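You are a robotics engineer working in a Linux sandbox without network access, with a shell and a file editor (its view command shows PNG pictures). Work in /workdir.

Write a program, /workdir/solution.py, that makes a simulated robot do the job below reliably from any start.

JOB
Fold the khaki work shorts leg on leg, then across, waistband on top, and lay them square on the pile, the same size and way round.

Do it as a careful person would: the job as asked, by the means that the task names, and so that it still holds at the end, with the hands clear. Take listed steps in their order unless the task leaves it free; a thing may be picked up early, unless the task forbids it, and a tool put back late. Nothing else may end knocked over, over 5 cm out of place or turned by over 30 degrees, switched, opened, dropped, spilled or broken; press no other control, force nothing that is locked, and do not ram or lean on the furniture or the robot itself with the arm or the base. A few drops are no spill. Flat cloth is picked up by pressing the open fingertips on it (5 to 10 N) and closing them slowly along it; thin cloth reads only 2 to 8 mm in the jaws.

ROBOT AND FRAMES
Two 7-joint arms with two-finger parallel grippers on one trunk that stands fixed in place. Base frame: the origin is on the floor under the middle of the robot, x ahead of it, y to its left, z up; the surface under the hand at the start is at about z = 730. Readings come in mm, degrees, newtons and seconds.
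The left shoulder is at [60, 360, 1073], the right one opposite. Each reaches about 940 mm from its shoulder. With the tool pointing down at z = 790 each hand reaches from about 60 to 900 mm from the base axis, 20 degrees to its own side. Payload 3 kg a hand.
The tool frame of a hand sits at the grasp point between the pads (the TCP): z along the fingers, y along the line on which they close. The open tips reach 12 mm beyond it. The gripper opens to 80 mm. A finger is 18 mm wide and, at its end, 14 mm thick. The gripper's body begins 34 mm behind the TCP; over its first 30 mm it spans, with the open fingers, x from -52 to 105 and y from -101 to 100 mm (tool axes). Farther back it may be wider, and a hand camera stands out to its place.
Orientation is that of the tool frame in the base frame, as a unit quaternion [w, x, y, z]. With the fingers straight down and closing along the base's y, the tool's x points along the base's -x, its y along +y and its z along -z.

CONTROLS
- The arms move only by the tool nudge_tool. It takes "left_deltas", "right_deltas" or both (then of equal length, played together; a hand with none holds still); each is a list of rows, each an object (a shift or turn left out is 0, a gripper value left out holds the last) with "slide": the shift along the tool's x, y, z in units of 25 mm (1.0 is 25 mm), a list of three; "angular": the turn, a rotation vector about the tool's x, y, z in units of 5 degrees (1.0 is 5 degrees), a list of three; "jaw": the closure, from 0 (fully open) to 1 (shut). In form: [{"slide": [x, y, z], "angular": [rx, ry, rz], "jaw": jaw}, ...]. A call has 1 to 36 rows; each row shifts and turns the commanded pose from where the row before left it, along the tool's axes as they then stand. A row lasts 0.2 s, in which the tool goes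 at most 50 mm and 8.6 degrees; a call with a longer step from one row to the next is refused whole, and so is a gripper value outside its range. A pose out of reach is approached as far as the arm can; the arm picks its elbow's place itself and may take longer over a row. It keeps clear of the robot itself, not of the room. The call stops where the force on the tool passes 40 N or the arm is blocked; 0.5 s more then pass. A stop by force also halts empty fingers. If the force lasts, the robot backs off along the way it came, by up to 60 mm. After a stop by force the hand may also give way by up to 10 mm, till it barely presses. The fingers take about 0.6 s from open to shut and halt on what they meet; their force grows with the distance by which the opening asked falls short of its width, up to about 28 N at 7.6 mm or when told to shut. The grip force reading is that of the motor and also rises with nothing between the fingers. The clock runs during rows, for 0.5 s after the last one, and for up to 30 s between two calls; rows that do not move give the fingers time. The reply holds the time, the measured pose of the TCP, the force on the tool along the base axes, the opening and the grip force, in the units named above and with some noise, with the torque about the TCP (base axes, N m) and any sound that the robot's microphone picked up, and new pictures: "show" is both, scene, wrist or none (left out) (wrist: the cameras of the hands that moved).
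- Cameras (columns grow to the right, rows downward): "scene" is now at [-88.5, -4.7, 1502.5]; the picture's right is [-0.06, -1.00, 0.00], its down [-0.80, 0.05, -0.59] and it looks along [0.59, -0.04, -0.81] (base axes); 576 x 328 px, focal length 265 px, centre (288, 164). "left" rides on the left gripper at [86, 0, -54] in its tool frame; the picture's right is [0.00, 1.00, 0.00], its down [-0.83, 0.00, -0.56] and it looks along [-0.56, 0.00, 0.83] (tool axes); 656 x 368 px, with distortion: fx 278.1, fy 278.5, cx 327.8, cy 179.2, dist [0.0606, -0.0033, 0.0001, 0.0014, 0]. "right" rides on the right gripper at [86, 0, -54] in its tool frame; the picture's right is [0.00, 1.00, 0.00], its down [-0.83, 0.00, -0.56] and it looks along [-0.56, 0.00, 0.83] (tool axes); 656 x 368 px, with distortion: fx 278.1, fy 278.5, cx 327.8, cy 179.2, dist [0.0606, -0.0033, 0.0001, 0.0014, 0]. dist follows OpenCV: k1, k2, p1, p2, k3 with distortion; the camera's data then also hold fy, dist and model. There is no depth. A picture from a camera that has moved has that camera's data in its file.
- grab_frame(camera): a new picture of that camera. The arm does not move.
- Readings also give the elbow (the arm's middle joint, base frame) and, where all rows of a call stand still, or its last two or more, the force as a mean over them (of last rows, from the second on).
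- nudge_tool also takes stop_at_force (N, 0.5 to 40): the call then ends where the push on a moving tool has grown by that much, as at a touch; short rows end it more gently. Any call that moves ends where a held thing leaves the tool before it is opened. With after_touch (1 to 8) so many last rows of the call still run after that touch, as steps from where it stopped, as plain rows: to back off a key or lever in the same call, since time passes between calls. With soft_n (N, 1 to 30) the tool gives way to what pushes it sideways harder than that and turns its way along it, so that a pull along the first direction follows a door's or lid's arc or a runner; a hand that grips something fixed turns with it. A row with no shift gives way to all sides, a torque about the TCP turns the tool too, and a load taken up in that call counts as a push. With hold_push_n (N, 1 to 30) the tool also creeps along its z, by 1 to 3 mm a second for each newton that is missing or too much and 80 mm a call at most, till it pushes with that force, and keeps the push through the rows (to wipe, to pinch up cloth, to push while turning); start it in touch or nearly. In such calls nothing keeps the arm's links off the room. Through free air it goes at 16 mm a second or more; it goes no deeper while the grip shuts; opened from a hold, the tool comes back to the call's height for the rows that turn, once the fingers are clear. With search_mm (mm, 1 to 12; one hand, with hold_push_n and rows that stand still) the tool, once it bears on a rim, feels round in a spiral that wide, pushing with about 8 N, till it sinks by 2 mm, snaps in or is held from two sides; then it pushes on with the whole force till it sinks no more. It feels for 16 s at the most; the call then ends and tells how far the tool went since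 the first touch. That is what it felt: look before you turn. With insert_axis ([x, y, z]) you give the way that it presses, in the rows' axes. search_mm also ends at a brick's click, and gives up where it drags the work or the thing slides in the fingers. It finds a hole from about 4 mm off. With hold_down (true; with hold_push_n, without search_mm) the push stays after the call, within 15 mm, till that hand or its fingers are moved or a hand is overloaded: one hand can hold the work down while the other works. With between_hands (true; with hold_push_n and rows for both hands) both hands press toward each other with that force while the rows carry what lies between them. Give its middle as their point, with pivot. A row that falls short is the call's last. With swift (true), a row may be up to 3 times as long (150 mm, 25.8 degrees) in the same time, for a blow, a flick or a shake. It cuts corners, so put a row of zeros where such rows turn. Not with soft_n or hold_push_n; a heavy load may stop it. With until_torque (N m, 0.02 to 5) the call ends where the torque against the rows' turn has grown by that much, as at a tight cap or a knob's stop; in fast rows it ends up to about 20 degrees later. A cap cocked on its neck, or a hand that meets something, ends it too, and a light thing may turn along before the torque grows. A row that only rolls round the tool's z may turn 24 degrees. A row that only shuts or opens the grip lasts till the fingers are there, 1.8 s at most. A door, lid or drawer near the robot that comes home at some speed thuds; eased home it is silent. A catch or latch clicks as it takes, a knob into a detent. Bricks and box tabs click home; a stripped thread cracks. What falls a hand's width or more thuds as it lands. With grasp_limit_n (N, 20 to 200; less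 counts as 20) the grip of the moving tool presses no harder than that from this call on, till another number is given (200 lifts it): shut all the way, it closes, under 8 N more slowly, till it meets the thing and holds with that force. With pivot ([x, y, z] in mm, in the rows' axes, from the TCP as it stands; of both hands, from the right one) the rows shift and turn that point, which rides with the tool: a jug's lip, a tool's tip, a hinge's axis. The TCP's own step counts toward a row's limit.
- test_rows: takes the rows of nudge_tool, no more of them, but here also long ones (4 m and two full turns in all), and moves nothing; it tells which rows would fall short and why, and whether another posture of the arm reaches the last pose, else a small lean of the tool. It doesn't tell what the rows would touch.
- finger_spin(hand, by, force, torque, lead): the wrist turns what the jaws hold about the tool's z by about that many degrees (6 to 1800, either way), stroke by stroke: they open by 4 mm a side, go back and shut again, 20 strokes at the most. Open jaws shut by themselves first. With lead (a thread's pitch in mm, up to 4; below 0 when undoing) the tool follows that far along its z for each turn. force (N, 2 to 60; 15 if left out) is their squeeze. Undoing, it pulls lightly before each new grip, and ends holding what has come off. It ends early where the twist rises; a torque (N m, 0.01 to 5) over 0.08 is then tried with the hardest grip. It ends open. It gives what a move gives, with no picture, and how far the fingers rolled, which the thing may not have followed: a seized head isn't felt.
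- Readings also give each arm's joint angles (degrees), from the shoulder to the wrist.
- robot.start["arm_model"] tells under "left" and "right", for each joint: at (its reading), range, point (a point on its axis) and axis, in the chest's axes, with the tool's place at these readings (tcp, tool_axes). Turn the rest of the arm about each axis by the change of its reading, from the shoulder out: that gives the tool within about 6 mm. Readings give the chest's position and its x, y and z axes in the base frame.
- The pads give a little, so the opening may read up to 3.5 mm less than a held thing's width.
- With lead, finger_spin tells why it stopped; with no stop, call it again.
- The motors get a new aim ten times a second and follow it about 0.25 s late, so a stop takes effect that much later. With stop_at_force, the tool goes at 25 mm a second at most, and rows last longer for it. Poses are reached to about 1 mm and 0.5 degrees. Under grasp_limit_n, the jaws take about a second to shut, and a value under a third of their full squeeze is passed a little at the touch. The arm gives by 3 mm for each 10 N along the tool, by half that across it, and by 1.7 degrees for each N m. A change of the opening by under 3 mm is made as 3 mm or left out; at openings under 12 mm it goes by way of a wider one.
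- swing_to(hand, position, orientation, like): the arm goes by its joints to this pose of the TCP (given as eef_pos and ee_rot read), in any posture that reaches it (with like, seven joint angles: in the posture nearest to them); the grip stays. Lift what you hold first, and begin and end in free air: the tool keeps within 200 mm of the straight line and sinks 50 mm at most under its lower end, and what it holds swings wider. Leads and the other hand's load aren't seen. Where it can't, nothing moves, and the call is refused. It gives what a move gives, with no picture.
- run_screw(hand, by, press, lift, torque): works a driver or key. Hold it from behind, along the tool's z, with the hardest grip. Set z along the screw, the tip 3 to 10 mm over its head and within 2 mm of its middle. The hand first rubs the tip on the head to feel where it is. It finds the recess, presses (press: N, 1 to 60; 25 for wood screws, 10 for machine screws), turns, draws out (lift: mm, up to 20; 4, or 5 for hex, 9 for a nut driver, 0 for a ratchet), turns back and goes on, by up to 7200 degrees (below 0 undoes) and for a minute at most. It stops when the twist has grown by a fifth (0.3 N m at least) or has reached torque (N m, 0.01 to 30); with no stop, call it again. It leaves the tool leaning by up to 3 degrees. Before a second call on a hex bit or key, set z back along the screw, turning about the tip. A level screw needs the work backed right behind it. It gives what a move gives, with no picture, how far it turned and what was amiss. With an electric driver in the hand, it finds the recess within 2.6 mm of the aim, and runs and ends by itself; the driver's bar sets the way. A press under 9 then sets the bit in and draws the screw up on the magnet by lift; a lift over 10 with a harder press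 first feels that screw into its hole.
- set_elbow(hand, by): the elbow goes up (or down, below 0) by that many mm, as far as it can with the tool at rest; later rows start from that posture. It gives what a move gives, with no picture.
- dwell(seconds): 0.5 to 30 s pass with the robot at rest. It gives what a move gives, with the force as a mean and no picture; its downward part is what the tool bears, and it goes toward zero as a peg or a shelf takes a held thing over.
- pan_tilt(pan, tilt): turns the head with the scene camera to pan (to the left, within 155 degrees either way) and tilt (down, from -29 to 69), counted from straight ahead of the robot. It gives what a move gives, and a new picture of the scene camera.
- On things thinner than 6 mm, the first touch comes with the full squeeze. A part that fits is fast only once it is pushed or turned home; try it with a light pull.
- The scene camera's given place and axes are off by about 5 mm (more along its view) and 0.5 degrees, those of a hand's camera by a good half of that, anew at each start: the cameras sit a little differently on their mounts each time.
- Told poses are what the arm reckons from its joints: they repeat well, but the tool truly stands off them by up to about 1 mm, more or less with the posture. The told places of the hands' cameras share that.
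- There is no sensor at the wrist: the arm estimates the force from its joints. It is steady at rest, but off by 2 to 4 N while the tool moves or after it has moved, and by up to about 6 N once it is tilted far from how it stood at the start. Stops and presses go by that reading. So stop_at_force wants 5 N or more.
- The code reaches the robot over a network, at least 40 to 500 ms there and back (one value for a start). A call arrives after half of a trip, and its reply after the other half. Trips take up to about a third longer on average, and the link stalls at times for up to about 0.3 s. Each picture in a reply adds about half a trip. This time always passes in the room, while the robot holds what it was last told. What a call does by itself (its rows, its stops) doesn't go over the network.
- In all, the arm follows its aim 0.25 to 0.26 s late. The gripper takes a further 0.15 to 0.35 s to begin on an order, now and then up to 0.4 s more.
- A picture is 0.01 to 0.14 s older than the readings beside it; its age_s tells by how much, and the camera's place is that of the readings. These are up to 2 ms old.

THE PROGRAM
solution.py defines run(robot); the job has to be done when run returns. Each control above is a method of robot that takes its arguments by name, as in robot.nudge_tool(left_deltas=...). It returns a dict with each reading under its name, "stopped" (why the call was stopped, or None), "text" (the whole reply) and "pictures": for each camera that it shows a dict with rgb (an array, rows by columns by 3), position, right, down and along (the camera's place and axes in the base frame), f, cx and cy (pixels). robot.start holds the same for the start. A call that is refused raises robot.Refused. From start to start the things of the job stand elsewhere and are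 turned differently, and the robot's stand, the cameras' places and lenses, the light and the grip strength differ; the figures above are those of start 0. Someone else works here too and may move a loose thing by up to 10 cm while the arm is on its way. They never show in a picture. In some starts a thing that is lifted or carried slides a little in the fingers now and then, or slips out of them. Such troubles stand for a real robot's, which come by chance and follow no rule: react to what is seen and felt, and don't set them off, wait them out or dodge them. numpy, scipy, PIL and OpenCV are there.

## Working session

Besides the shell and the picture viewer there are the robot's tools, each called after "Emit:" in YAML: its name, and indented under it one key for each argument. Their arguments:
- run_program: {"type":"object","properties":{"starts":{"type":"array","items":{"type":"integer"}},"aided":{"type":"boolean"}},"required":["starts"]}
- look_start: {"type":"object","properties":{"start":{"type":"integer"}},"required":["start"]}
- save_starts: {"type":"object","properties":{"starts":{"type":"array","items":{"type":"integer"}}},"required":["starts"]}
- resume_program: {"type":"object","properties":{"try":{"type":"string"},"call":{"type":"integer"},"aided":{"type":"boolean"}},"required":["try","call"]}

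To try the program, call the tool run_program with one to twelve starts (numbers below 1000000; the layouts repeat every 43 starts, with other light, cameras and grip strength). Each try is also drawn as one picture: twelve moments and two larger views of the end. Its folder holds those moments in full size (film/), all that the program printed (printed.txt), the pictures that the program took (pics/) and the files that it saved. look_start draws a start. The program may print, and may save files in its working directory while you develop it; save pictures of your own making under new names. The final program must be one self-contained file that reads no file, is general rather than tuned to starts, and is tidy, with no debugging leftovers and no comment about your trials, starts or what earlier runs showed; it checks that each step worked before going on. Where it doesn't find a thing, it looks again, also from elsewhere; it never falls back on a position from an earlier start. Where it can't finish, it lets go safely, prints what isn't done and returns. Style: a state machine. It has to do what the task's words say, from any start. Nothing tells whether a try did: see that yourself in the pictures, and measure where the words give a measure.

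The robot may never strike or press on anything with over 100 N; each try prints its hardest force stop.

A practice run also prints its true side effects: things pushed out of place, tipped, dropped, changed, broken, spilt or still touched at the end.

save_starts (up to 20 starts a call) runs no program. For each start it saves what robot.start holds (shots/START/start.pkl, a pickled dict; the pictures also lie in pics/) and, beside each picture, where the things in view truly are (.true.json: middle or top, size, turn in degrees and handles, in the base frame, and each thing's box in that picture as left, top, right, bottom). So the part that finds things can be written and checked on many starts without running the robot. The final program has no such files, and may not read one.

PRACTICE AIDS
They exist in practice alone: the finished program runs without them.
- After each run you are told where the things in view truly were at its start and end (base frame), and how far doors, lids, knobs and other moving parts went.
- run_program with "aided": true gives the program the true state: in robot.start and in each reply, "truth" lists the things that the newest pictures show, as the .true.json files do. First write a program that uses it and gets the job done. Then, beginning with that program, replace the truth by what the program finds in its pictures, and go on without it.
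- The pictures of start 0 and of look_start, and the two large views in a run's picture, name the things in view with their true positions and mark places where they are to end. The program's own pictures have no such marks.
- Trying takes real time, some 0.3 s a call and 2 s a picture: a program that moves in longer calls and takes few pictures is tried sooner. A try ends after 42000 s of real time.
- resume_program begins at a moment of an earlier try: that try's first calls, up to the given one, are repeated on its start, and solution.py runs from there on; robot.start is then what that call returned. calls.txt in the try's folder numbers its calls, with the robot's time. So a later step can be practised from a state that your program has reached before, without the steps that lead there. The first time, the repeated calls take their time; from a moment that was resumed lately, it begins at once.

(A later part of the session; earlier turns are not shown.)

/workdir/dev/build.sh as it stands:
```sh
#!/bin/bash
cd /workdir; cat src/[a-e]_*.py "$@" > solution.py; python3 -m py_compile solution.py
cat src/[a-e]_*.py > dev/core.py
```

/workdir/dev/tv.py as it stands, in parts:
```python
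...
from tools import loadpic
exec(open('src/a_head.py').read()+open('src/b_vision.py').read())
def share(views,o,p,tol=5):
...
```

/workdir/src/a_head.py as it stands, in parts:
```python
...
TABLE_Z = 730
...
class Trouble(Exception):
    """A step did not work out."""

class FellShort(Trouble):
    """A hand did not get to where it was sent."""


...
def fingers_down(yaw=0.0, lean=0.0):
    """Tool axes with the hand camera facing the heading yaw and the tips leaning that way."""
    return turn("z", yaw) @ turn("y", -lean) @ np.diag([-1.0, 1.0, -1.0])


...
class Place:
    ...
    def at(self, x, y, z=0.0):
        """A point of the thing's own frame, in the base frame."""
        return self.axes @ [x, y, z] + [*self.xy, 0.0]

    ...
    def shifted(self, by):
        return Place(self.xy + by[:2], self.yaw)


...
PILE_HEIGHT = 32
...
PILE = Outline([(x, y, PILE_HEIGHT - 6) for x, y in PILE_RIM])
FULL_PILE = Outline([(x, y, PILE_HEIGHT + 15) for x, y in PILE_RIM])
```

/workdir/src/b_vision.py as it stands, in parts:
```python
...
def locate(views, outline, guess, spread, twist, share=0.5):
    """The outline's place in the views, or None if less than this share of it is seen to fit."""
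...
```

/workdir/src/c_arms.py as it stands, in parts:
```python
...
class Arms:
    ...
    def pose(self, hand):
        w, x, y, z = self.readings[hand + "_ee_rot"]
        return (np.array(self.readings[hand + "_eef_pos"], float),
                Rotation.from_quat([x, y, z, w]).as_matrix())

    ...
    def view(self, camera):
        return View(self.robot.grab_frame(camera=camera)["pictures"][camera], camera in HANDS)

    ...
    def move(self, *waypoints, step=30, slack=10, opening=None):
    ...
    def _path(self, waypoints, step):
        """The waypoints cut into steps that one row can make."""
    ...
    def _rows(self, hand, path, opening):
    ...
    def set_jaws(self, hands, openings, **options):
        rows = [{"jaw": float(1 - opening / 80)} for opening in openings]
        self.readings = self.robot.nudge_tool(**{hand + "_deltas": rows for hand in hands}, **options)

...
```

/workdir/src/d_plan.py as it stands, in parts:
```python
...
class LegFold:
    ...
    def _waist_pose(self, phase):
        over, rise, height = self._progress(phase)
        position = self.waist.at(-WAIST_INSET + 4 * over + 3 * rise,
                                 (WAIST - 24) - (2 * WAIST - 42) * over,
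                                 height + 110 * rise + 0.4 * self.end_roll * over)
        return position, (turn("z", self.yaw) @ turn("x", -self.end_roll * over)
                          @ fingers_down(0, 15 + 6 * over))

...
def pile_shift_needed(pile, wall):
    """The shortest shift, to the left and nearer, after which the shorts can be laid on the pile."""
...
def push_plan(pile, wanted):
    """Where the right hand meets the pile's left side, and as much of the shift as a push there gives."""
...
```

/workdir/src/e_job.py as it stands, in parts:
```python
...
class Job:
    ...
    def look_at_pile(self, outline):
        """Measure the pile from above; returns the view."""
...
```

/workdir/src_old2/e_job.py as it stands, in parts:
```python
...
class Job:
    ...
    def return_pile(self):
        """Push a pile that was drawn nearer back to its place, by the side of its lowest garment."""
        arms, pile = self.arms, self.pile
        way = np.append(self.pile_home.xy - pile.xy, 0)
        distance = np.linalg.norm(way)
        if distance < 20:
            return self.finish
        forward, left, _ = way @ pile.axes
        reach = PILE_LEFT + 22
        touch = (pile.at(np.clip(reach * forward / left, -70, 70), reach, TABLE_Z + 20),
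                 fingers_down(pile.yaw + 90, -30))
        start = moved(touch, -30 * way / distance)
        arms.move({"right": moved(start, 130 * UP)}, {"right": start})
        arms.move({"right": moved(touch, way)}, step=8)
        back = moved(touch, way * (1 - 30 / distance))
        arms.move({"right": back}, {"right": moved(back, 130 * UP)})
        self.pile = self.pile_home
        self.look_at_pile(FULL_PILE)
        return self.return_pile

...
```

Emit:
run_program:
  starts: [9,16,5]
  aided: true

```text
start 9: the program ran to its end; ended at 132 s after 60 calls; force stops 0; side effects: none; picture: runs/063_start9/film.png
truly, at the start (base frame, mm): khaki work shorts middle [523.0, 127.0, 733.0], its own corners (two of the hem, then the upper outer ends) [[282.0, 442.0, 737.0], [289.0, -192.0, 737.0], [767.0, -68.0, 737.0], [762.0, 324.0, 741.0]], the middle of its top edge [765.0, 130.0, 732.0], 100% lying open
truly, at the end (base frame, mm): khaki work shorts middle [543.0, -484.0, 771.0], its own corners (two of the hem, then the upper outer ends) [[646.0, -621.0, 763.0], [664.0, -626.0, 769.0], [707.0, -473.0, 764.0], [696.0, -497.0, 779.0]], the middle of its top edge [644.0, -313.0, 787.0], 32% lying open; folded grey shorts middle [563.0, -493.0, 754.0], turned -70.0 degrees; folded blue shorts middle [551.0, -483.0, 738.0], turned -73.0 degrees
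take_corners 9.7 w 80.0 80.0 f 0.1 0.1
take_corners 57.9 w 6.0 3.5 f 16.0 8.0
   drag [0. 0.]
   RIGHT_HEM (757, 91) 2.1 sh 0.74 err (-2, -4) moved (16, -6)
   HALVED_SHORTS (758, 82) 0.9 sh 0.99 TRUE yaw 1.6 at (759, 90) wl-wr (-7, -9, 15) hl-hr (1, 4, 13) neck (-2, -17, 753) top 759
   shut 6.9 9.3 f 23.8 26.8
take_across 105.5 w 6.4 8.5 f 22.3 25.8
   wall 846.0 pile [ 562.8 -493.3] 19.4 skew 20 drawn (0, 0)
   q (-11, -16, 8, 134, -25, 55, -100)
RESULT 127.0 a -143..142 n -160..149 size 309x285 top 795 C [(-121, 145, 784), (-143, -126, 780), (49, -160, 769), (138, 149, 779)] hl,hr,wr,wl [(34, -149, 763), (49, -160, 769), (142, -30, 764), (124, -49, 779)] neck (138, 141, 787)
Done.

start 16: the program ran to its end; ended at 127 s after 61 calls; force stops 0; side effects: none; picture: runs/063_start16/film.png
truly, at the start (base frame, mm): khaki work shorts middle [583.0, 120.0, 733.0], its own corners (two of the hem, then the upper outer ends) [[329.0, 424.0, 737.0], [362.0, -209.0, 736.0], [835.0, -65.0, 737.0], [813.0, 327.0, 741.0]], the middle of its top edge [825.0, 133.0, 732.0], 100% lying open; folded grey shorts middle [548.0, -415.0, 754.0], turned -73.0 degrees; folded blue shorts middle [539.0, -407.0, 738.0], turned -76.0 degrees
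truly, at the end (base frame, mm): khaki work shorts middle [523.0, -403.0, 772.0], its own corners (two of the hem, then the upper outer ends) [[601.0, -538.0, 764.0], [631.0, -552.0, 768.0], [685.0, -395.0, 764.0], [685.0, -416.0, 772.0]], the middle of its top edge [629.0, -227.0, 780.0], 32% lying open; folded grey shorts middle [548.0, -415.0, 754.0], turned -73.0 degrees; folded blue shorts middle [539.0, -407.0, 738.0], turned -76.0 degrees
take_corners 10.3 w 79.9 79.9 f 0.0 0.1
take_corners 58.2 w 5.0 3.2 f 22.3 23.0
   drag [-25.  30.]
   RIGHT_HEM (796, 156) 9.1 sh 1.00 err (-3, 5) moved (60, -15)
   HALVED_SHORTS (807, 122) 5.6 sh 0.86 TRUE yaw 6.6 at (796, 128) wl-wr (8, -9, 12) hl-hr (3, -3, 11) neck (5, -11, 746) top 758
   shut 6.1 7.9 f 27.8 23.1
take_across 100.5 w 6.1 7.2 f 26.7 29.0
   wall 900.0 pile [ 545.8 -413.6] 15.5 skew 15 drawn (0, 0)
   q (-12, -18, 19, 133, -22, 61, -89)
RESULT 122.9 a -134..137 n -155..161 size 316x271 top 800 C [(-119, 149, 798), (-134, -139, 768), (39, -155, 768), (132, 161, 771)] hl,hr,wr,wl [(15, -133, 764), (39, -155, 768), (137, -21, 764), (131, -41, 772)] neck (132, 156, 780)
Done.

start 5: the program ran to its end; ended at 104 s after 50 calls; force stops 0; side effects: none; picture: runs/063_start5/film.png
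truly, at the start (base frame, mm): khaki work shorts middle [617.0, 83.0, 733.0], its own corners (two of the hem, then the upper outer ends) [[361.0, 385.0, 736.0], [399.0, -248.0, 736.0], [870.0, -100.0, 737.0], [846.0, 292.0, 741.0]], the middle of its top edge [859.0, 98.0, 732.0], 100% lying open; folded grey shorts middle [561.0, -528.0, 754.0], turned -96.0 degrees; folded blue shorts middle [555.0, -521.0, 738.0], turned -99.0 degrees
truly, at the end (base frame, mm): khaki work shorts middle [544.0, -508.0, 771.0], its own corners (two of the hem, then the upper outer ends) [[574.0, -672.0, 763.0], [604.0, -682.0, 773.0], [698.0, -551.0, 764.0], [690.0, -582.0, 773.0]], the middle of its top edge [703.0, -384.0, 781.0], 32% lying open; folded grey shorts middle [561.0, -528.0, 754.0], turned -96.0 degrees; folded blue shorts middle [555.0, -521.0, 738.0], turned -99.0 degrees
take_corners 33.0 w 3.1 3.5 f 26.9 10.1
   drag [-25.  20.]
   RIGHT_HEM (822, 169) 11.7 sh 1.00 err (2, -9) moved (41, -21)
   HALVED_SHORTS (837, 147) 8.1 sh 0.93 TRUE yaw 9.4 at (824, 157) wl-wr (2, -23, 12) hl-hr (6, 3, 14) neck (5, -24, 750) top 758
   shut 7.7 8.6 f 22.3 26.7
take_across 76.2 w 7.0 8.1 f 20.6 27.4
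   wall 954.0 pile [ 563.  -526.9] -6.4 skew 30 drawn (0, 0)
   q (-92, -39, 75, 122, 14, 64, -108)
RESULT 100.0 a -134..139 n -149..166 size 315x273 top 803 C [(-134, -136, 790), (59, -149, 773), (125, 166, 774), (-123, 141, 791)] hl,hr,wr,wl [(28, -142, 763), (59, -149, 773), (139, -9, 764), (134, -40, 773)] neck (126, 158, 781)
Done.
```

```bash
cd /workdir; sed -i 's/(2 \* WAIST - 42) \* over/(2 * WAIST - 48) * over/' src/d_plan.py; dev/build.sh; sed -n '/^# -* arms/,$p' solution.py
```

```text
# ---------------------------------------------------------------- arms

class Arms:
    """Moves the hands through waypoints, each a dict of hand: (position, axes)."""

    MAX_ROWS = 36
    EASY_POSTURE = [0, 0, 0, 120, 0, 55, -45]

    def __init__(self, robot):
        self.robot = robot
        self.readings = robot.start
        self.wall = None

    def pose(self, hand):
        w, x, y, z = self.readings[hand + "_ee_rot"]
        return (np.array(self.readings[hand + "_eef_pos"], float),
                Rotation.from_quat([x, y, z, w]).as_matrix())

    def holds_cloth(self, hand, thickness=1.0):
        return thickness <= self.readings[hand + "_width"] < 20

    def view(self, camera):
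        return View(self.robot.grab_frame(camera=camera)["pictures"][camera], camera in HANDS)

    def head_view(self, pan):
        return View(self.robot.pan_tilt(pan=pan, tilt=52)["pictures"]["scene"], on_hand=False)

    def travel(self, poses):
        """Go through free air with open hands; an arm that has wound itself up swings there."""
        self.move(poses, step=40, slack=math.inf, opening=80)
        for hand, (position, axes) in poses.items():
            if np.linalg.norm(self.pose(hand)[0] - position) > 15:
                x, y, z, w = Rotation.from_matrix(axes).as_quat()
                self.readings = self.robot.swing_to(hand=hand, position=position.tolist(),
                                                    orientation=[w, x, y, z], like=self.EASY_POSTURE)

    def move(self, *waypoints, step=30, slack=10, opening=None):
        path = self._path(waypoints, step)
        while path:
            part = path[:math.ceil(len(path) / math.ceil(len(path) / self.MAX_ROWS))]
            rows = {hand + "_deltas": self._rows(hand, part, opening) for hand in part[0]}
            self.readings = self.robot.nudge_tool(**rows)
            stopped = self.readings["stopped"]
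            if stopped and "held thing" in stopped and all(map(self.holds_cloth, part[0])):
                # A bunch of cloth has only settled in the jaws.
                path = path[self.nearest(part) + 1:]
                continue
            if stopped:
                raise Trouble(f"a move was stopped: {stopped}")
            for hand, (position, _) in part[-1].items():
                if np.linalg.norm(self.pose(hand)[0] - position) > slack:
                    raise FellShort(f"the {hand} hand did not get to {position.round()}")
            path = path[len(part):]

    def retrace(self, waypoints):
        """Go back through those of the waypoints that the hands have passed."""
        for poses in waypoints[self.nearest(waypoints)::-1]:
            with contextlib.suppress(Trouble):
                self.move(poses, step=15)

    def nearest(self, waypoints):
        return int(np.argmin([sum(np.linalg.norm(self.pose(hand)[0] - position)
                                  for hand, (position, _) in poses.items()) for poses in waypoints]))

    def _path(self, waypoints, step):
        """The waypoints cut into steps that one row can make."""
        path = [{hand: self.pose(hand) for hand in waypoints[0]}]
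        for goal in waypoints:
            start = path[-1]
            shifts = {hand: goal[hand][0] - start[hand][0] for hand in start}
            turns = {hand: Rotation.from_matrix(start[hand][1].T @ goal[hand][1]) for hand in start}
            count = max(1, *(math.ceil(np.linalg.norm(shift) / step) for shift in shifts.values()),
                        *(math.ceil(math.degrees(t.magnitude()) / 6.5) for t in turns.values()))
            for share in np.arange(1, count + 1) / count:
                path.append({hand: (position + share * shifts[hand], axes @ Rotation.from_rotvec(
                    share * turns[hand].as_rotvec()).as_matrix())
                    for hand, (position, axes) in start.items()})
        return [{hand: self._off_wall(pose) for hand, pose in poses.items()} for poses in path[1:]]

    def _off_wall(self, pose):
        return moved(pose, [min(0, self.wall - 8 - front_of(pose)), 0, 0]) if self.wall else pose

    def _rows(self, hand, path, opening):
        position, axes = self.pose(hand)
        jaw = {} if opening is None else {"jaw": 1 - opening / 80}
        rows = []
        for poses in path:
            goal, goal_axes = poses[hand]
            angles = Rotation.from_matrix(axes.T @ goal_axes).as_rotvec(degrees=True)
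            rows.append({"slide": (axes.T @ (goal - position) / 25).tolist(),
                         "angular": (angles / 5).tolist(), **jaw})
            position, axes = goal, goal_axes
        return rows

    def set_jaws(self, hands, openings, **options):
        rows = [{"jaw": float(1 - opening / 80)} for opening in openings]
        self.readings = self.robot.nudge_tool(**{hand + "_deltas": rows for hand in hands}, **options)

    def pinch(self, poses, opening, push, rows):
        """Press the open fingertips on the cloth under these poses and close them along it."""
        self.move({hand: moved(pose, 35 * UP) for hand, pose in poses.items()}, opening=opening)
        self.move(poses)
        self.set_jaws(poses, [opening] * 10, hold_push_n=push)
        self.set_jaws(poses, [*np.linspace(opening, 20, rows + 1)[1:], 0, 0],
                      hold_push_n=push, grasp_limit_n=25)
        self.set_jaws(poses, [0, 0])


    def slide(self, poses, shift, sink):
        """Press the open fingertips on the cloth under these poses and slide it over the table."""
        self.move({hand: moved(pose, 60 * UP) for hand, pose in poses.items()}, poses)
        self.set_jaws(poses, [80] * 12, hold_push_n=6)
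        for by, step in ((-sink * UP, 30), (shift, 6), (80 * UP, 30)):
            self.move({hand: moved(self.pose(hand), by) for hand in poses}, step=step, slack=20)

# ---------------------------------------------------------------- plans

CORNER_ANGLE = 40
CORNER_BITE = 50
WAIST_INSET = 32
WAIST_GATHER, HEM_GATHER = 24, 12
SIDE_SEAM = 491


def waist_grip(shorts):
    """The left hand takes the left end of the waistband from the side."""
    return shorts.at(-WAIST_INSET, WAIST, TABLE_Z + 22), fingers_down(shorts.yaw, 15)


def hem_grip(shorts):
    """The right hand takes the left leg's outer corner across its tip, leaning as its reach needs."""
    position = shorts.at(-LENGTH + 8, HEM - 9, TABLE_Z + 20)
    for lean in (-6, 0, 6, 12, 17, 21):
        axes = fingers_down(shorts.yaw + CORNER_ANGLE, lean)
        if within_reach("right", position, axes):
            break
    return (position, axes), lean


def can_take_hem(shorts):
    return within_reach("right", *hem_grip(shorts)[0])


class LegFold:
    """The arcs on which the two held corners go over onto the right half of the shorts."""

    def __init__(self, waist, hem, hem_lean):
        """waist and hem are the shorts' place as judged at either of the two right corners."""
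        self.waist, self.hem, self.hem_lean = waist, hem, hem_lean
        side = waist.at(0, -WAIST) - hem.at(-LENGTH, -HEM)
        self.yaw = math.degrees(math.atan2(side[1], side[0]) - math.atan2(HEM - WAIST, LENGTH))
        for self.end_lean in np.arange(min(hem_lean, 0), -30, -4):
            if all(within_reach("right", *self._hem_pose(t)) for t in (0.75, 0.85, 0.92, 1)):
                break
        for self.end_roll in range(0, 21, 4):
            if all(within_reach("left", *self._waist_pose(t)) for t in (0.85, 0.92, 1)):
                break

    @staticmethod
    def _progress(phase):
        """How far over and how far up the corners are, and the height of the arcs' base line."""
        return ((1 - math.cos(math.pi * phase)) / 2, math.sin(math.pi * phase),
                TABLE_Z + 18 + 12 * phase)

    def _waist_pose(self, phase):
        over, rise, height = self._progress(phase)
        position = self.waist.at(-WAIST_INSET + 4 * over + 3 * rise,
                                 (WAIST - 24) - (2 * WAIST - 48) * over,
                                 height + 110 * rise + 0.4 * self.end_roll * over)
        return position, (turn("z", self.yaw) @ turn("x", -self.end_roll * over)
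                          @ fingers_down(0, 15 + 6 * over))

    def _hem_pose(self, phase):
        over, rise, height = self._progress(phase)
        position = self.hem.at(-LENGTH + 8 - 3 * rise,
                               (HEM - 22) - (2 * HEM - 41) * over, height + 170 * rise)
        return position, turn("z", self.yaw) @ turn("x", 20 * over) @ fingers_down(
            CORNER_ANGLE * (1 - 2 * over), self.hem_lean + (self.end_lean - self.hem_lean) * over)

    def poses(self, phase):
        return {"left": self._waist_pose(phase), "right": self._hem_pose(phase)}

    def arc(self, start, end):
        return [self.poses(t) for t in np.linspace(start, end, round(12 * abs(end - start)) + 1)[1:]]

    def corrected(self, hem):
        """The same fold for the right hem corner as it is seen.

        The right waist corner is hidden. It lies a waistband's width from where the left hand
        started, and a side seam's length from the hem corner.
        """
        x, y, _ = self.waist.to_own(hem.at(-LENGTH, -HEM))
        ahead = x + math.sqrt(SIDE_SEAM ** 2 - (y + WAIST) ** 2)
        return LegFold(Place(self.waist.at(ahead, 0), self.waist.yaw), hem, self.hem_lean)


def drag_needed(at_waist, at_hem, wall):
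    """The shift of the open shorts that lets the left hand get to their right waist corner.

    For reach they go to the left as far as the right hand can follow, and only then toward the
    table's edge. For room at the wall they go toward the edge.
    """
    shift = np.zeros(3)
    while shift[0] > -45:
        landing = at_waist.shifted(shift + [25, WAIST_GATHER, 0])
        fold = LegFold(landing, landing, 0)
        cramped, stretched = front_of(fold.poses(1)["left"]) > wall - 15, fold.end_roll > 0
        can_follow = can_take_hem(at_hem.shifted(shift + [0, 5, 0]))
        if stretched and can_follow and not cramped:
            shift[1] += 5
        elif cramped or stretched and shift[0] > -25:
            shift[0] -= 5
        else:
            break
    return shift


CROSS_FOLD, SPLAY, SPAN = 266, 2, 207
BOTH_LEGS = 4.5
END_TILTS = (18, 6, 0)
PUSH_ANGLE = 28


def cross_grips(shorts, height):
    """Both hands astride the line of the cross fold, near its two ends."""
    left = shorts.at(-CROSS_FOLD, FOLD_EDGE - 28, TABLE_Z + height)
    axes = turn("z", shorts.yaw - SPLAY)
    return {"left": (left, axes @ fingers_down(-90, 15)),
            "right": (left - SPAN * axes[:, 1], axes @ fingers_down(90))}


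def laying_path(pile, skew, end_tilt):
    """The hands' way from over the pile down to its near edge.

    The shorts hang askew at first, the right hand higher, so that they touch down with their far
    left corner while the left hand stays well short of it; they come level as they are laid.
    """
    end = pile.at(PILE_NEAR + 30, PILE_LEFT - 26, TABLE_Z + PILE_HEIGHT + 42)
    touch = 250 * math.cos(math.radians(skew)) + 28 * math.sin(math.radians(skew)) - 42
    stations = [(touch + 35, touch + 29), *((h, h + 24) for h in np.linspace(touch, 40, 5)),
                (10, 24), (0, 0)]
    path = []
    for height, ahead in stations:
        askew = skew * min(1, height / (0.85 * touch))
        axes = turn("z", pile.yaw - SPLAY + askew) @ turn("x", -askew)
        left = end + ahead * axes[:, 0] + height * UP
        tilted = axes @ turn("y", -np.interp(height, (0, 150), (end_tilt, 30)))
        path.append({"left": (left, tilted @ fingers_down(-90, 35)),
                     "right": (left - (SPAN + 3) * axes[:, 1], tilted @ fingers_down(90))})
    return path


def laying_skew(pile, wall):
    """The least skew with which the laying path is within reach and clear of the wall, or None."""
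    for skew in (15, 20, 25, 30):
        if all(within_reach("left", *poses["left"]) and max(map(front_of, poses.values())) < wall - 15
               for poses in laying_path(pile, skew, END_TILTS[0])):
            return skew
    return None


def pile_shift_needed(pile, wall):
    """The shortest shift, to the left and nearer, after which the shorts can be laid on the pile."""
    way = turn("z", pile.yaw + PUSH_ANGLE)[:, 1]
    for distance in range(10, 300, 10):
        shift = distance * way - [min(distance, 20), 0, 0]
        if laying_skew(pile.shifted(shift), wall):
            return shift + 10 * way
    raise Trouble("the pile is too far away")


def push_plan(pile, wanted):
    """Where the right hand meets the pile's left side, and as much of the shift as a push there gives."""
    forward, left, _ = wanted @ pile.axes
    slant = np.clip(math.degrees(math.atan2(forward, -left)), -PUSH_ANGLE, PUSH_ANGLE)
    direction = -turn("z", pile.yaw + slant)[:, 1]
    reach = PILE_LEFT + 22
    touch = pile.at(np.clip(-reach * math.tan(math.radians(slant)), -80, 80), reach, TABLE_Z + 20)
    return (touch, fingers_down(pile.yaw + 90, -30)), direction * max(0.0, wanted @ direction)


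def view_of_pile(pile):
    """The right hand's pose that puts its camera straight over the pile."""
    axes = fingers_down(pile.yaw + 90, -25)
    return pile.at(0, 0, TABLE_Z + 470) - axes @ [86, 0, -54], axes


HEAD_PAN = -18
PARKED = {"left": (np.array([560.0, 400.0, 1080.0]), fingers_down()),
          "right": (np.array([560.0, -400.0, 1080.0]), fingers_down())}



# ---------------------------------------------------------------- the job

class Job:
    """The state machine. Each state does one step, checks it and returns the next state."""

    MAX_TROUBLES = 5
    MAX_MOVES = 4

    def __init__(self, robot):
        self.robot = robot
        self.arms = Arms(robot)
        self.shorts = self.at_waist = self.at_hem = self.fold = None
        self.pile = self.pile_by_head = self.skew = None
        self.drawn = np.zeros(3)
        self.slides = self.draws = self.pushes = 0
        self.way_here = []
        self.laid = False
        self.undone = ["folding the legs", "laying the shorts on the pile"]

    def run(self):
        state, troubles = self.survey, 0
        while state:
            try:
                state = state()
            except (Trouble, self.robot.Refused) as trouble:
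                print(f"{state.__name__}: {trouble}")
                troubles += 1
                self.let_go()
                state = self.survey if troubles < self.MAX_TROUBLES else self.finish

    def let_go(self):
        """Set down what the hands hold where they took it, open them and lift them clear."""
        arms, way_here, self.way_here = self.arms, self.way_here, []
        with contextlib.suppress(self.robot.Refused):
            if way_here:
                arms.retrace(way_here)
        with contextlib.suppress(Trouble, self.robot.Refused):
            arms.set_jaws(HANDS, [60, 60])
            arms.move({hand: moved(arms.pose(hand), [-15, 0, max(0, 900 - arms.pose(hand)[0][2])])
                       for hand in HANDS}, slack=math.inf)

    def overviews(self):
        """Views of the table from one place after another."""
        for pan in (HEAD_PAN, 0, -35):
            yield self.arms.head_view(pan)
        for hand, y in (("left", 100), ("right", -450)):
            self.arms.travel({**PARKED, hand: (np.array([480.0, y, 1180.0]), fingers_down(0, -20))})
            yield self.arms.view(hand)

    def survey(self):
        """Find the wall, the pile and the shorts, and go on from how the shorts lie."""
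        arms = self.arms
        arms.travel(PARKED)
        if self.laid:
            return self.return_pile
        arms.wall = find_wall(arms.view("right")) or find_wall(arms.view("left"))
        pile = spread = halved = None
        for view in self.overviews():
            arms.wall = arms.wall or find_wall(view)
            pile = pile or locate([view], PILE, Place((550, -520), 0), 300, 50, share=0.7)
            spread = spread or locate([view], OPEN_SHORTS, Place((800, 50), 0), 300, 40, share=0.8)
            if not spread and not halved:
                halved = locate([view], HALVED_SHORTS, Place((800, 50), 0), 300, 40, share=0.8)
            if arms.wall and pile and (spread or halved):
                self.pile, self.shorts = pile, spread or halved
                return self.take_corners if spread else self.bring_pile
        print("survey: the wall, the pile or the flat shorts were not found")
        return self.return_pile

    def corner_seen(self, hand, outline, guess):
        place = locate([self.arms.view(hand)], outline, guess, 60, 10, share=0.25)
        if not place:
            raise Trouble(f"the {hand} hand does not see its corner of the shorts")
        return place

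    def check_grips(self, thickness=1.0):
        for hand in HANDS:
            if not self.arms.holds_cloth(hand, thickness):
                raise Trouble(f"the {hand} hand does not hold the cloth")

    def take_corners(self):
        """Pinch the left leg's hem corner and then the waistband's left end."""
        arms, shorts = self.arms, self.shorts
        waist, (hem, _) = waist_grip(shorts), hem_grip(shorts)
        over_waist = moved(waist, shorts.axes @ [-20, 0, 100])
        arms.move({"left": moved(over_waist, 50 * UP), "right": (np.array([390.0, -50.0, 930.0]), hem[1])},
                  {"left": over_waist, "right": moved(hem, shorts.axes @ [13, -15, 100])},
                  step=40, slack=math.inf)
        self.at_hem = self.corner_seen("right", LEFT_HEM, shorts)
        if not can_take_hem(self.at_hem):
            return self.bring_shorts
        hem, _ = hem_grip(self.at_hem)
        arms.pinch({"right": hem}, CORNER_BITE, push=7, rows=3)
        arms.move({"right": hem})
        self.at_waist = self.corner_seen("left", LEFT_WAIST, shorts)
        waist = waist_grip(self.at_waist)
        arms.pinch({"left": waist}, CORNER_BITE, push=7, rows=3)
        arms.move({"left": moved(waist, 6 * UP), "right": moved(hem, 8 * UP)}, step=2)
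        self.check_grips()
        return self.draw_shorts

    def bring_shorts(self):
        """Slide the shorts to the right, for the right hand to reach their left hem corner."""
        shorts = self.shorts
        self.slides += 1
        if self.slides > self.MAX_MOVES:
            print("bring_shorts: the shorts do not come within reach")
            return self.return_pile
        gap = next((y for y in range(0, 60, 5) if can_take_hem(self.at_hem.shifted([0, -y]))), 60)
        presses = {"left": (shorts.at(-90, -120, TABLE_Z + 22), fingers_down(shorts.yaw, 10)),
                   "right": (shorts.at(-400, -220, TABLE_Z + 22), fingers_down(shorts.yaw))}
        self.arms.travel({hand: moved(pose, 150 * UP) for hand, pose in presses.items()})
        self.arms.slide(presses, np.array([0, -gap - 40, 0]), sink=1)
        return self.survey

    def draw_shorts(self):
        """Slide the shorts by the held corners till the left hand can reach across them."""
        shift = drag_needed(self.at_waist, self.at_hem, self.arms.wall)
        at_waist, at_hem = self.at_waist.shifted(shift), self.at_hem.shifted(shift)
        hem, lean = hem_grip(at_hem)
        if shift.any():
            self.arms.move({"left": moved(waist_grip(at_waist), 6 * UP), "right": moved(hem, 8 * UP)},
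                           step=12, slack=25)
            self.check_grips()
        left = self.shorts.axes[:, 1]
        self.fold = LegFold(at_waist.shifted(WAIST_GATHER * left), at_hem.shifted(HEM_GATHER * left), lean)
        return self.fold_over

    def fold_over(self):
        """Carry the corners most of the way over and look for the other hem corner."""
        fold = self.fold
        self.way_here = [fold.poses(0), *fold.arc(0, 1)]
        self.arms.move(*fold.arc(0, 2 / 3))
        self.check_grips()
        self.fold = fold.corrected(self.corner_seen("right", RIGHT_HEM, fold.hem))
        return self.land_corners

    def land_corners(self):
        """Set the corners down on their mates and let them go."""
        arms, fold = self.arms, self.fold
        arms.move(*fold.arc(2 / 3, 1), slack=20)
        self.way_here = []
        arms.set_jaws(HANDS, [40])
        arms.set_jaws(["right"], [80])
        end, axes = fold.poses(1), turn("z", fold.yaw)
        arms.move({"left": moved(end["left"], axes @ [0, 0, 50]),
                   "right": moved(end["right"], axes @ [-10, -15, 50])}, slack=40)
        arms.travel({"left": moved(end["left"], [-120, 60, 180]),
                     "right": (np.array([450.0, -200.0, 930.0]), end["right"][1])})
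        self.shorts = Place(fold.waist.xy, fold.yaw)
        return self.bring_pile

    def look_at_pile(self, outline):
        """Measure the pile from above; returns the view."""
        for offset in ([0, 0, 0], [0, -60, 40], [-50, 40, 40]):
            self.arms.travel({**PARKED, "right": moved(view_of_pile(self.pile), offset)})
            view = self.arms.view("right")
            pile = locate([view], outline, self.pile, 110, 20, share=0.6 if outline is PILE else 0.4)
            if pile:
                self.pile = pile
                return view
        raise Trouble("the pile was not found")

    def pile_seen_by_head(self):
        return locate([self.arms.head_view(HEAD_PAN)], PILE, self.pile, 130, 20, share=0.6)

    def bring_pile(self):
        """Measure the pile and see whether the shorts can be laid on it where it is."""
        self.look_at_pile(PILE)
        if not laying_skew(self.pile, self.arms.wall):
            return self.draw_pile
        self.pile_by_head = self.pile_seen_by_head()
        return self.take_across

    def draw_pile(self):
        """Slide the pile nearer under the fingertips."""
        arms, before = self.arms, self.pile
        self.draws += 1
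        if self.draws > self.MAX_MOVES:
            print("draw_pile: the pile does not come within reach")
            return self.return_pile
        shift = pile_shift_needed(before, arms.wall)
        press = before.at(-5, 5, TABLE_Z + PILE_HEIGHT + 19), fingers_down(before.yaw + 90)
        arms.slide({"right": press}, 1.1 * shift, sink=4)
        self.pile = before.shifted(shift)
        self.look_at_pile(PILE)
        self.drawn[:2] += self.pile.xy - before.xy
        return self.bring_pile

    def take_across(self):
        """Check the first fold, pinch all layers along the cross fold and lift them."""
        arms, shorts = self.arms, self.shorts
        arms.travel({"left": (shorts.at(-CROSS_FOLD, 0, 1050), fingers_down(shorts.yaw - 90)),
                     "right": (shorts.at(-CROSS_FOLD, -270, 1050), fingers_down(shorts.yaw + 90))})
        shorts = locate([arms.view(hand) for hand in HANDS], HALVED_SHORTS, shorts, 110, 15, share=0.6)
        if not shorts:
            raise Trouble("the legs do not lie on each other")
        self.undone = ["laying the shorts on the pile"]
        arms.move(cross_grips(shorts, 120), step=40)
        arms.pinch(cross_grips(shorts, 30), 80, push=10, rows=12)
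        arms.move(cross_grips(shorts, 55), step=4)
        self.check_grips(BOTH_LEGS)
        self.way_here = [cross_grips(shorts, 55), cross_grips(shorts, 320)]
        arms.move(cross_grips(shorts, 320), step=25)
        self.check_grips()
        return self.carry_to_pile

    def carry_to_pile(self):
        """See whether the pile is still in its place, and carry the hanging shorts over it."""
        arms = self.arms
        before, now = self.pile_by_head, self.pile_seen_by_head()
        if before and now and np.linalg.norm(now.xy - before.xy) > 15:
            self.pile = Place(self.pile.xy + now.xy - before.xy, self.pile.yaw + now.yaw - before.yaw)
        self.skew = laying_skew(self.pile, arms.wall)
        if not self.skew:
            raise Trouble("the pile has been moved out of reach")
        arms.move(laying_path(self.pile, self.skew, END_TILTS[0])[0], step=25)
        self.check_grips()
        return self.lay_on_pile

    def lay_on_pile(self):
        """Lay the shorts down and let go; where the wrists run out of room they tilt less."""
        arms = self.arms
        self.way_here, self.laid = [], True
        for end_tilt in END_TILTS:
            path = laying_path(self.pile, self.skew, end_tilt)
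            with contextlib.suppress(FellShort):
                arms.move(*path[min(arms.nearest(path) + 1, len(path) - 1):], step=20)
                break
        arms.set_jaws(HANDS, [40, 40])
        arms.move({hand: moved(pose, 20 * UP - 60 * pose[1][:, 2]) for hand, pose in path[-1].items()},
                  slack=math.inf)
        for hand in reversed(HANDS):
            away = self.pile.axes @ [60, 80 if hand == "left" else -20, 170]
            arms.move({hand: moved(path[-1][hand], away)}, opening=80, slack=math.inf)
        return self.check_laying

    def check_laying(self):
        """See from above whether the shorts cover the pile and keep within its edges."""
        self.arms.travel({**PARKED, "right": view_of_pile(self.pile)})
        neat = lies_square(self.arms.view("right"), self.pile)
        self.undone = [] if neat else ["squaring the shorts with the pile's edges"]
        return self.return_pile

    def return_pile(self):
        """Push a pile that was drawn nearer back to its place, by the side of its lowest garment."""
        arms, before = self.arms, self.pile
        if np.linalg.norm(self.drawn) < 25 or self.pushes >= self.MAX_MOVES:
            return self.finish
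        touch, way = push_plan(before, -self.drawn)
        distance = np.linalg.norm(way)
        if distance < 12:
            return self.finish
        self.pushes += 1
        start, back = (moved(touch, way * share) for share in (-30 / distance, 1 - 30 / distance))
        arms.travel({**PARKED, "right": moved(start, 130 * UP)})
        arms.move({"right": start})
        arms.move({"right": moved(touch, way)}, step=8)
        arms.move({"right": back}, {"right": moved(back, 130 * UP)})
        self.pile = before.shifted(way)
        self.drawn += way
        expected = self.pile
        self.look_at_pile(FULL_PILE if self.laid else PILE)
        self.drawn[:2] += self.pile.xy - expected.xy
        return self.return_pile

    def finish(self):
        """Take the hands clear and tell what is left undone."""
        with contextlib.suppress(Trouble, self.robot.Refused):
            self.arms.travel(PARKED)
        if np.linalg.norm(self.drawn) > 45:
            self.undone.append("putting the pile back in its place")
        print("Not done: " + "; ".join(self.undone) if self.undone else "Done.")


def run(robot):
    Job(robot).run()
```

```bash
cd /workdir; python3 - <<'E'
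def sub(f,a,b):
    s=open(f).read(); assert s.count(a)==1,(f,a,s.count(a)); open(f,'w').write(s.replace(a,b))
A,B,C,D,E='src/a_head.py','src/b_vision.py','src/c_arms.py','src/d_plan.py','src/e_job.py'
sub(A,'''class FellShort(Trouble):
    """A hand did not get to where it was sent."""''','''class CutShort(Trouble):
    """A move ended early, out of reach or because the cloth left a hand."""''')
sub(C,'''        for hand, (position, axes) in poses.items():
            if np.linalg.norm(self.pose(hand)[0] - position) > 15:
                x, y''','''        for hand, (position, axes) in poses.items():
            if self.distance(hand, position) > 15:
                self.move({hand: (position, axes)}, step=40, slack=math.inf)
            if self.distance(hand, position) > 15:
                x, y''')
sub(C,'''    def holds_cloth(''','''    def distance(self, hand, position):
        return np.linalg.norm(self.pose(hand)[0] - position)

    def holds_cloth(''')
s=open(C).read(); i=s.index('    def move(self'); j=s.index('    def _path')
s=s[:i]+'''    def move(self, *waypoints, step=30, slack=10, opening=None):
        """Go through the waypoints by at most step mm a row, and arrive within slack mm."""
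        path = self._path(waypoints, step)
        while path:
            part = path[:math.ceil(len(path) / math.ceil(len(path) / self.MAX_ROWS))]
            rows = {hand + "_deltas": self._rows(hand, part, opening) for hand in part[0]}
            self.readings = self.robot.nudge_tool(**rows)
            stopped = self.readings["stopped"]
            if not stopped:
                for hand, (position, _) in part[-1].items():
                    if self.distance(hand, position) > slack:
                        raise CutShort(f"the {hand} hand did not get to {position.round()}")
                path = path[len(part):]
            elif "held thing" not in stopped:
                raise Trouble(stopped)
            elif all(map(self.holds_cloth, part[0])):
                path = path[self.nearest(part) + 1:]  # the cloth has only settled in the jaws
            else:
                raise CutShort(stopped)

    def retrace(self, waypoints):
        """Go back through those of the waypoints that the hands have passed."""
        for poses in waypoints[self.nearest(waypoints)::-1]:
            with contextlib.suppress(Trouble):
                self.move(poses, step=15)

    def nearest(self, waypoints):
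        """The index of the waypoint that the hands are nearest to."""
        return int(np.argmin([sum(self.distance(hand, pose[0]) for hand, pose in poses.items())
                              for poses in waypoints]))

'''+s[j:]
s=s.replace('[0, 0])\n\n\n    def slide','[0, 0])\n\n    def slide').rstrip('\n')+'\n\n'
s=s.replace('''        self.set_jaws(poses, [*np.linspace(opening, 20''','''        # Under a grasp limit the jaws squeeze on instead of halting on a loose bunch of cloth.
        self.set_jaws(poses, [*np.linspace(opening, 20''')
open(C,'w').write(s)
sub(D,'''CORNER_ANGLE = 40
CORNER_BITE = 50
WAIST_INSET = 32
WAIST_GATHER, HEM_GATHER = 24, 12
SIDE_SEAM = 491
''','''HEAD_PAN = -18
PARKED = {"left": (np.array([560.0, 400.0, 1080.0]), fingers_down()),
          "right": (np.array([560.0, -400.0, 1080.0]), fingers_down())}

CORNER_ANGLE = 40                  # heading of the hand across the hem's corner
CORNER_BITE = 50                   # opening of the jaws at a corner
WAIST_INSET = 32                   # from the waistband's top edge to the grip
WAIST_GATHER, HEM_GATHER = 24, 12  # how far the closing jaws draw the shorts to the left
SIDE_SEAM = 491                    # from the hem's corner to the waistband's

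CROSS_FOLD = 266                   # from the waistband's top edge to the cross grips
SPAN, SPLAY = 207, 2               # length and slant of the line between the cross grips
BOTH_LEGS = 4.5                    # least opening of jaws that hold both legs
END_TILTS = (18, 6, 0)             # forward tilts of the hands at the pile's near edge
PUSH_ANGLE = 28                    # greatest slant of a push on the pile's side
''')
sub(D,'''CROSS_FOLD, SPLAY, SPAN = 266, 2, 207
BOTH_LEGS = 4.5
END_TILTS = (18, 6, 0)
PUSH_ANGLE = 28


''','')
s=open(D).read(); s=s[:s.rindex('\n\nHEAD_PAN = -18')].rstrip('\n')+'\n'; open(D,'w').write(s)
s=open(E).read().replace('FellShort','CutShort')
s=s.replace('''    def look_at_pile(self, outline):
        """Measure the pile from above; returns the view."""
''','''    def look_at_pile(self):
        """Measure the pile from above, from one place after another till it is found."""
        outline, share = (FULL_PILE, 0.4) if self.laid else (PILE, 0.6)
''').replace('''            view = self.arms.view("right")
            pile = locate([view], outline, self.pile, 110, 20, share=0.6 if outline is PILE else 0.4)
''','''            pile = locate([self.arms.view("right")], outline, self.pile, 110, 20, share)
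''').replace('''                return view
''','''                return
''').replace('self.look_at_pile(PILE)','self.look_at_pile()').replace('self.look_at_pile(FULL_PILE if self.laid else PILE)','self.look_at_pile()')
s=s.replace('''        self.pile = before.shifted(shift)
        self.look_at_pile()
        self.drawn[:2] += self.pile.xy - before.xy
        return self.bring_pile
''','''        self.follow_pile(shift)
        return self.bring_pile
''').replace('''        self.pile = before.shifted(way)
        self.drawn += way
        expected = self.pile
        self.look_at_pile()
        self.drawn[:2] += self.pile.xy - expected.xy
''','''        self.follow_pile(way)
''').replace('''    def pile_seen_by_head(self):''','''    def follow_pile(self, shift):
        """Keep count of how far the pile is from its place after it was given this shift."""
        expected = self.pile = self.pile.shifted(shift)
        self.drawn += shift
        self.look_at_pile()
        self.drawn[:2] += self.pile.xy - expected.xy

    def pile_seen_by_head(self):''').replace('''        arms, before = self.arms, self.pile
        self.draws += 1''','''        arms, pile = self.arms, self.pile
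        self.draws += 1''').replace('pile_shift_needed(before,','pile_shift_needed(pile,').replace('press = before.at(-5, 5, TABLE_Z + PILE_HEIGHT + 19), fingers_down(before.yaw + 90)','press = pile.at(-5, 5, TABLE_Z + PILE_HEIGHT + 19), fingers_down(pile.yaw + 90)')
s=s.replace('''        arms, before = self.arms, self.pile
        if np.linalg''','''        arms = self.arms
        if np.linalg''').replace('push_plan(before,','push_plan(self.pile,')
open(E,'w').write(s)
E
dev/build.sh; python3 -m pyflakes solution.py 2>&1 | head; awk 'length>110' solution.py; grep -n -B3 -A1 '^# ---' solution.py | head -50; grep -c before solution.py
```

```text
python3.13: No module named pyflakes
31-    """A move ended early, out of reach or because the cloth left a hand."""
32-
33-
34:# ---------------------------------------------------------------- geometry
35-
--
127-FULL_PILE = Outline([(x, y, PILE_HEIGHT + 15) for x, y in PILE_RIM])
128-
129-
130:# ---------------------------------------------------------------- vision
131-
--
248-    inside, outside = (pile.to_base(FULL_PILE.points + by * FULL_PILE.normals)[None] for by in (-25, 25))
249-    return view.khaki(inside).mean() > 0.9 and (view.wood(outside) > 0).mean() > 0.9
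250-
251:# ---------------------------------------------------------------- arms
252-
--
372-            self.move({hand: moved(self.pose(hand), by) for hand in poses}, step=step, slack=20)
373-
374-
375:# ---------------------------------------------------------------- plans
376-
--
548-    return pile.at(0, 0, TABLE_Z + 470) - axes @ [86, 0, -54], axes
549-
550-
551:# ---------------------------------------------------------------- the job
552-
3
```

Emit:
run_program:
  starts: [20,21,22,23,24,25]

```text
start 20: the program ran to its end; ended at 104 s after 50 calls; force stops 0; side effects: none; picture: runs/064_start20/film.png
truly, at the start (base frame, mm): khaki work shorts middle [583.0, 20.0, 733.0], its own corners (two of the hem, then the upper outer ends) [[329.0, 324.0, 737.0], [362.0, -309.0, 736.0], [835.0, -165.0, 737.0], [814.0, 227.0, 741.0]], the middle of its top edge [825.0, 33.0, 732.0], 100% lying open; folded grey shorts middle [535.0, -528.0, 754.0], turned -99.0 degrees; folded blue shorts middle [531.0, -520.0, 738.0], turned -101.0 degrees
truly, at the end (base frame, mm): khaki work shorts middle [519.0, -505.0, 771.0], its own corners (two of the hem, then the upper outer ends) [[542.0, -680.0, 764.0], [578.0, -678.0, 760.0], [663.0, -574.0, 764.0], [660.0, -576.0, 781.0]], the middle of its top edge [684.0, -393.0, 782.0], 32% lying open; folded grey shorts middle [535.0, -528.0, 754.0], turned -99.0 degrees; folded blue shorts middle [531.0, -520.0, 738.0], turned -101.0 degrees
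Done.

start 21: the program ran to its end; ended at 120 s after 50 calls; force stops 0; side effects: none; picture: runs/064_start21/film.png
truly, at the start (base frame, mm): khaki work shorts middle [583.0, 20.0, 733.0], its own corners (two of the hem, then the upper outer ends) [[329.0, 324.0, 737.0], [362.0, -309.0, 736.0], [835.0, -165.0, 737.0], [814.0, 227.0, 741.0]], the middle of its top edge [825.0, 33.0, 732.0], 100% lying open; folded grey shorts middle [563.0, -517.0, 754.0], turned -102.0 degrees; folded blue shorts middle [561.0, -507.0, 738.0], turned -104.0 degrees
truly, at the end (base frame, mm): khaki work shorts middle [546.0, -493.0, 772.0], its own corners (two of the hem, then the upper outer ends) [[543.0, -638.0, 764.0], [581.0, -665.0, 769.0], [694.0, -570.0, 764.0], [691.0, -568.0, 786.0]], the middle of its top edge [725.0, -389.0, 780.0], 32% lying open; folded grey shorts middle [563.0, -517.0, 754.0], turned -102.0 degrees; folded blue shorts middle [561.0, -507.0, 738.0], turned -104.0 degrees
Done.

start 22: the program ran to its end; ended at 116 s after 50 calls; force stops 0; side effects: none; picture: runs/064_start22/film.png
truly, at the start (base frame, mm): khaki work shorts middle [583.0, 20.0, 733.0], its own corners (two of the hem, then the upper outer ends) [[329.0, 324.0, 737.0], [362.0, -309.0, 736.0], [835.0, -165.0, 737.0], [813.0, 227.0, 741.0]], the middle of its top edge [825.0, 33.0, 732.0], 100% lying open; folded grey shorts middle [601.0, -516.0, 754.0], turned -85.0 degrees; folded blue shorts middle [594.0, -515.0, 738.0], turned -87.0 degrees
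truly, at the end (base frame, mm): khaki work shorts middle [579.0, -502.0, 772.0], its own corners (two of the hem, then the upper outer ends) [[625.0, -654.0, 764.0], [663.0, -675.0, 763.0], [740.0, -536.0, 767.0], [733.0, -532.0, 783.0]], the middle of its top edge [717.0, -348.0, 776.0], 31% lying open; folded grey shorts middle [601.0, -516.0, 754.0], turned -85.0 degrees; folded blue shorts middle [594.0, -515.0, 738.0], turned -87.0 degrees
Done.

start 23: the program ran to its end; ended at 117 s after 59 calls; force stops 0; side effects: none; picture: runs/064_start23/film.png
truly, at the start (base frame, mm): khaki work shorts middle [533.0, 20.0, 733.0], its own corners (two of the hem, then the upper outer ends) [[279.0, 324.0, 737.0], [312.0, -309.0, 736.0], [785.0, -165.0, 737.0], [763.0, 227.0, 741.0]], the middle of its top edge [775.0, 33.0, 732.0], 100% lying open; folded grey shorts middle [576.0, -533.0, 754.0], turned -96.0 degrees; folded blue shorts middle [569.0, -526.0, 738.0], turned -99.0 degrees
truly, at the end (base frame, mm): khaki work shorts middle [549.0, -496.0, 772.0], its own corners (two of the hem, then the upper outer ends) [[564.0, -646.0, 764.0], [601.0, -669.0, 764.0], [701.0, -566.0, 767.0], [693.0, -561.0, 782.0]], the middle of its top edge [714.0, -373.0, 773.0], 31% lying open; folded grey shorts middle [569.0, -523.0, 754.0], turned -97.0 degrees; folded blue shorts middle [563.0, -516.0, 738.0], turned -99.0 degrees
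Done.

start 24: the program ran to its end; ended at 103 s after 50 calls; force stops 0; side effects: none; picture: runs/064_start24/film.png
truly, at the start (base frame, mm): khaki work shorts middle [583.0, 70.0, 733.0], its own corners (two of the hem, then the upper outer ends) [[329.0, 374.0, 737.0], [362.0, -259.0, 736.0], [835.0, -115.0, 737.0], [814.0, 277.0, 741.0]], the middle of its top edge [825.0, 83.0, 732.0], 100% lying open
truly, at the end (base frame, mm): khaki work shorts middle [555.0, -496.0, 772.0], its own corners (two of the hem, then the upper outer ends) [[621.0, -660.0, 764.0], [644.0, -661.0, 767.0], [714.0, -531.0, 767.0], [706.0, -535.0, 779.0]], the middle of its top edge [694.0, -346.0, 778.0], 32% lying open; folded grey shorts middle [578.0, -512.0, 754.0], turned -86.0 degrees; folded blue shorts middle [571.0, -512.0, 738.0], turned -89.0 degrees
Done.

start 25: the program ran to its end; ended at 120 s after 64 calls; force stops 0; side effects: none; picture: runs/064_start25/film.png
truly, at the start (base frame, mm): khaki work shorts middle [583.0, 120.0, 733.0], its own corners (two of the hem, then the upper outer ends) [[329.0, 424.0, 737.0], [362.0, -209.0, 736.0], [835.0, -65.0, 737.0], [813.0, 327.0, 741.0]], the middle of its top edge [825.0, 133.0, 732.0], 100% lying open; folded grey shorts middle [651.0, -471.0, 754.0], turned -107.0 degrees; folded blue shorts middle [653.0, -459.0, 738.0], turned -109.0 degrees
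truly, at the end (base frame, mm): khaki work shorts middle [617.0, -443.0, 772.0], its own corners (two of the hem, then the upper outer ends) [[591.0, -597.0, 763.0], [646.0, -624.0, 756.0], [739.0, -545.0, 766.0], [734.0, -545.0, 781.0]], the middle of its top edge [804.0, -367.0, 777.0], 31% lying open; folded grey shorts middle [623.0, -470.0, 754.0], turned -112.0 degrees; folded blue shorts middle [629.0, -456.0, 738.0], turned -114.0 degrees
Done.
```

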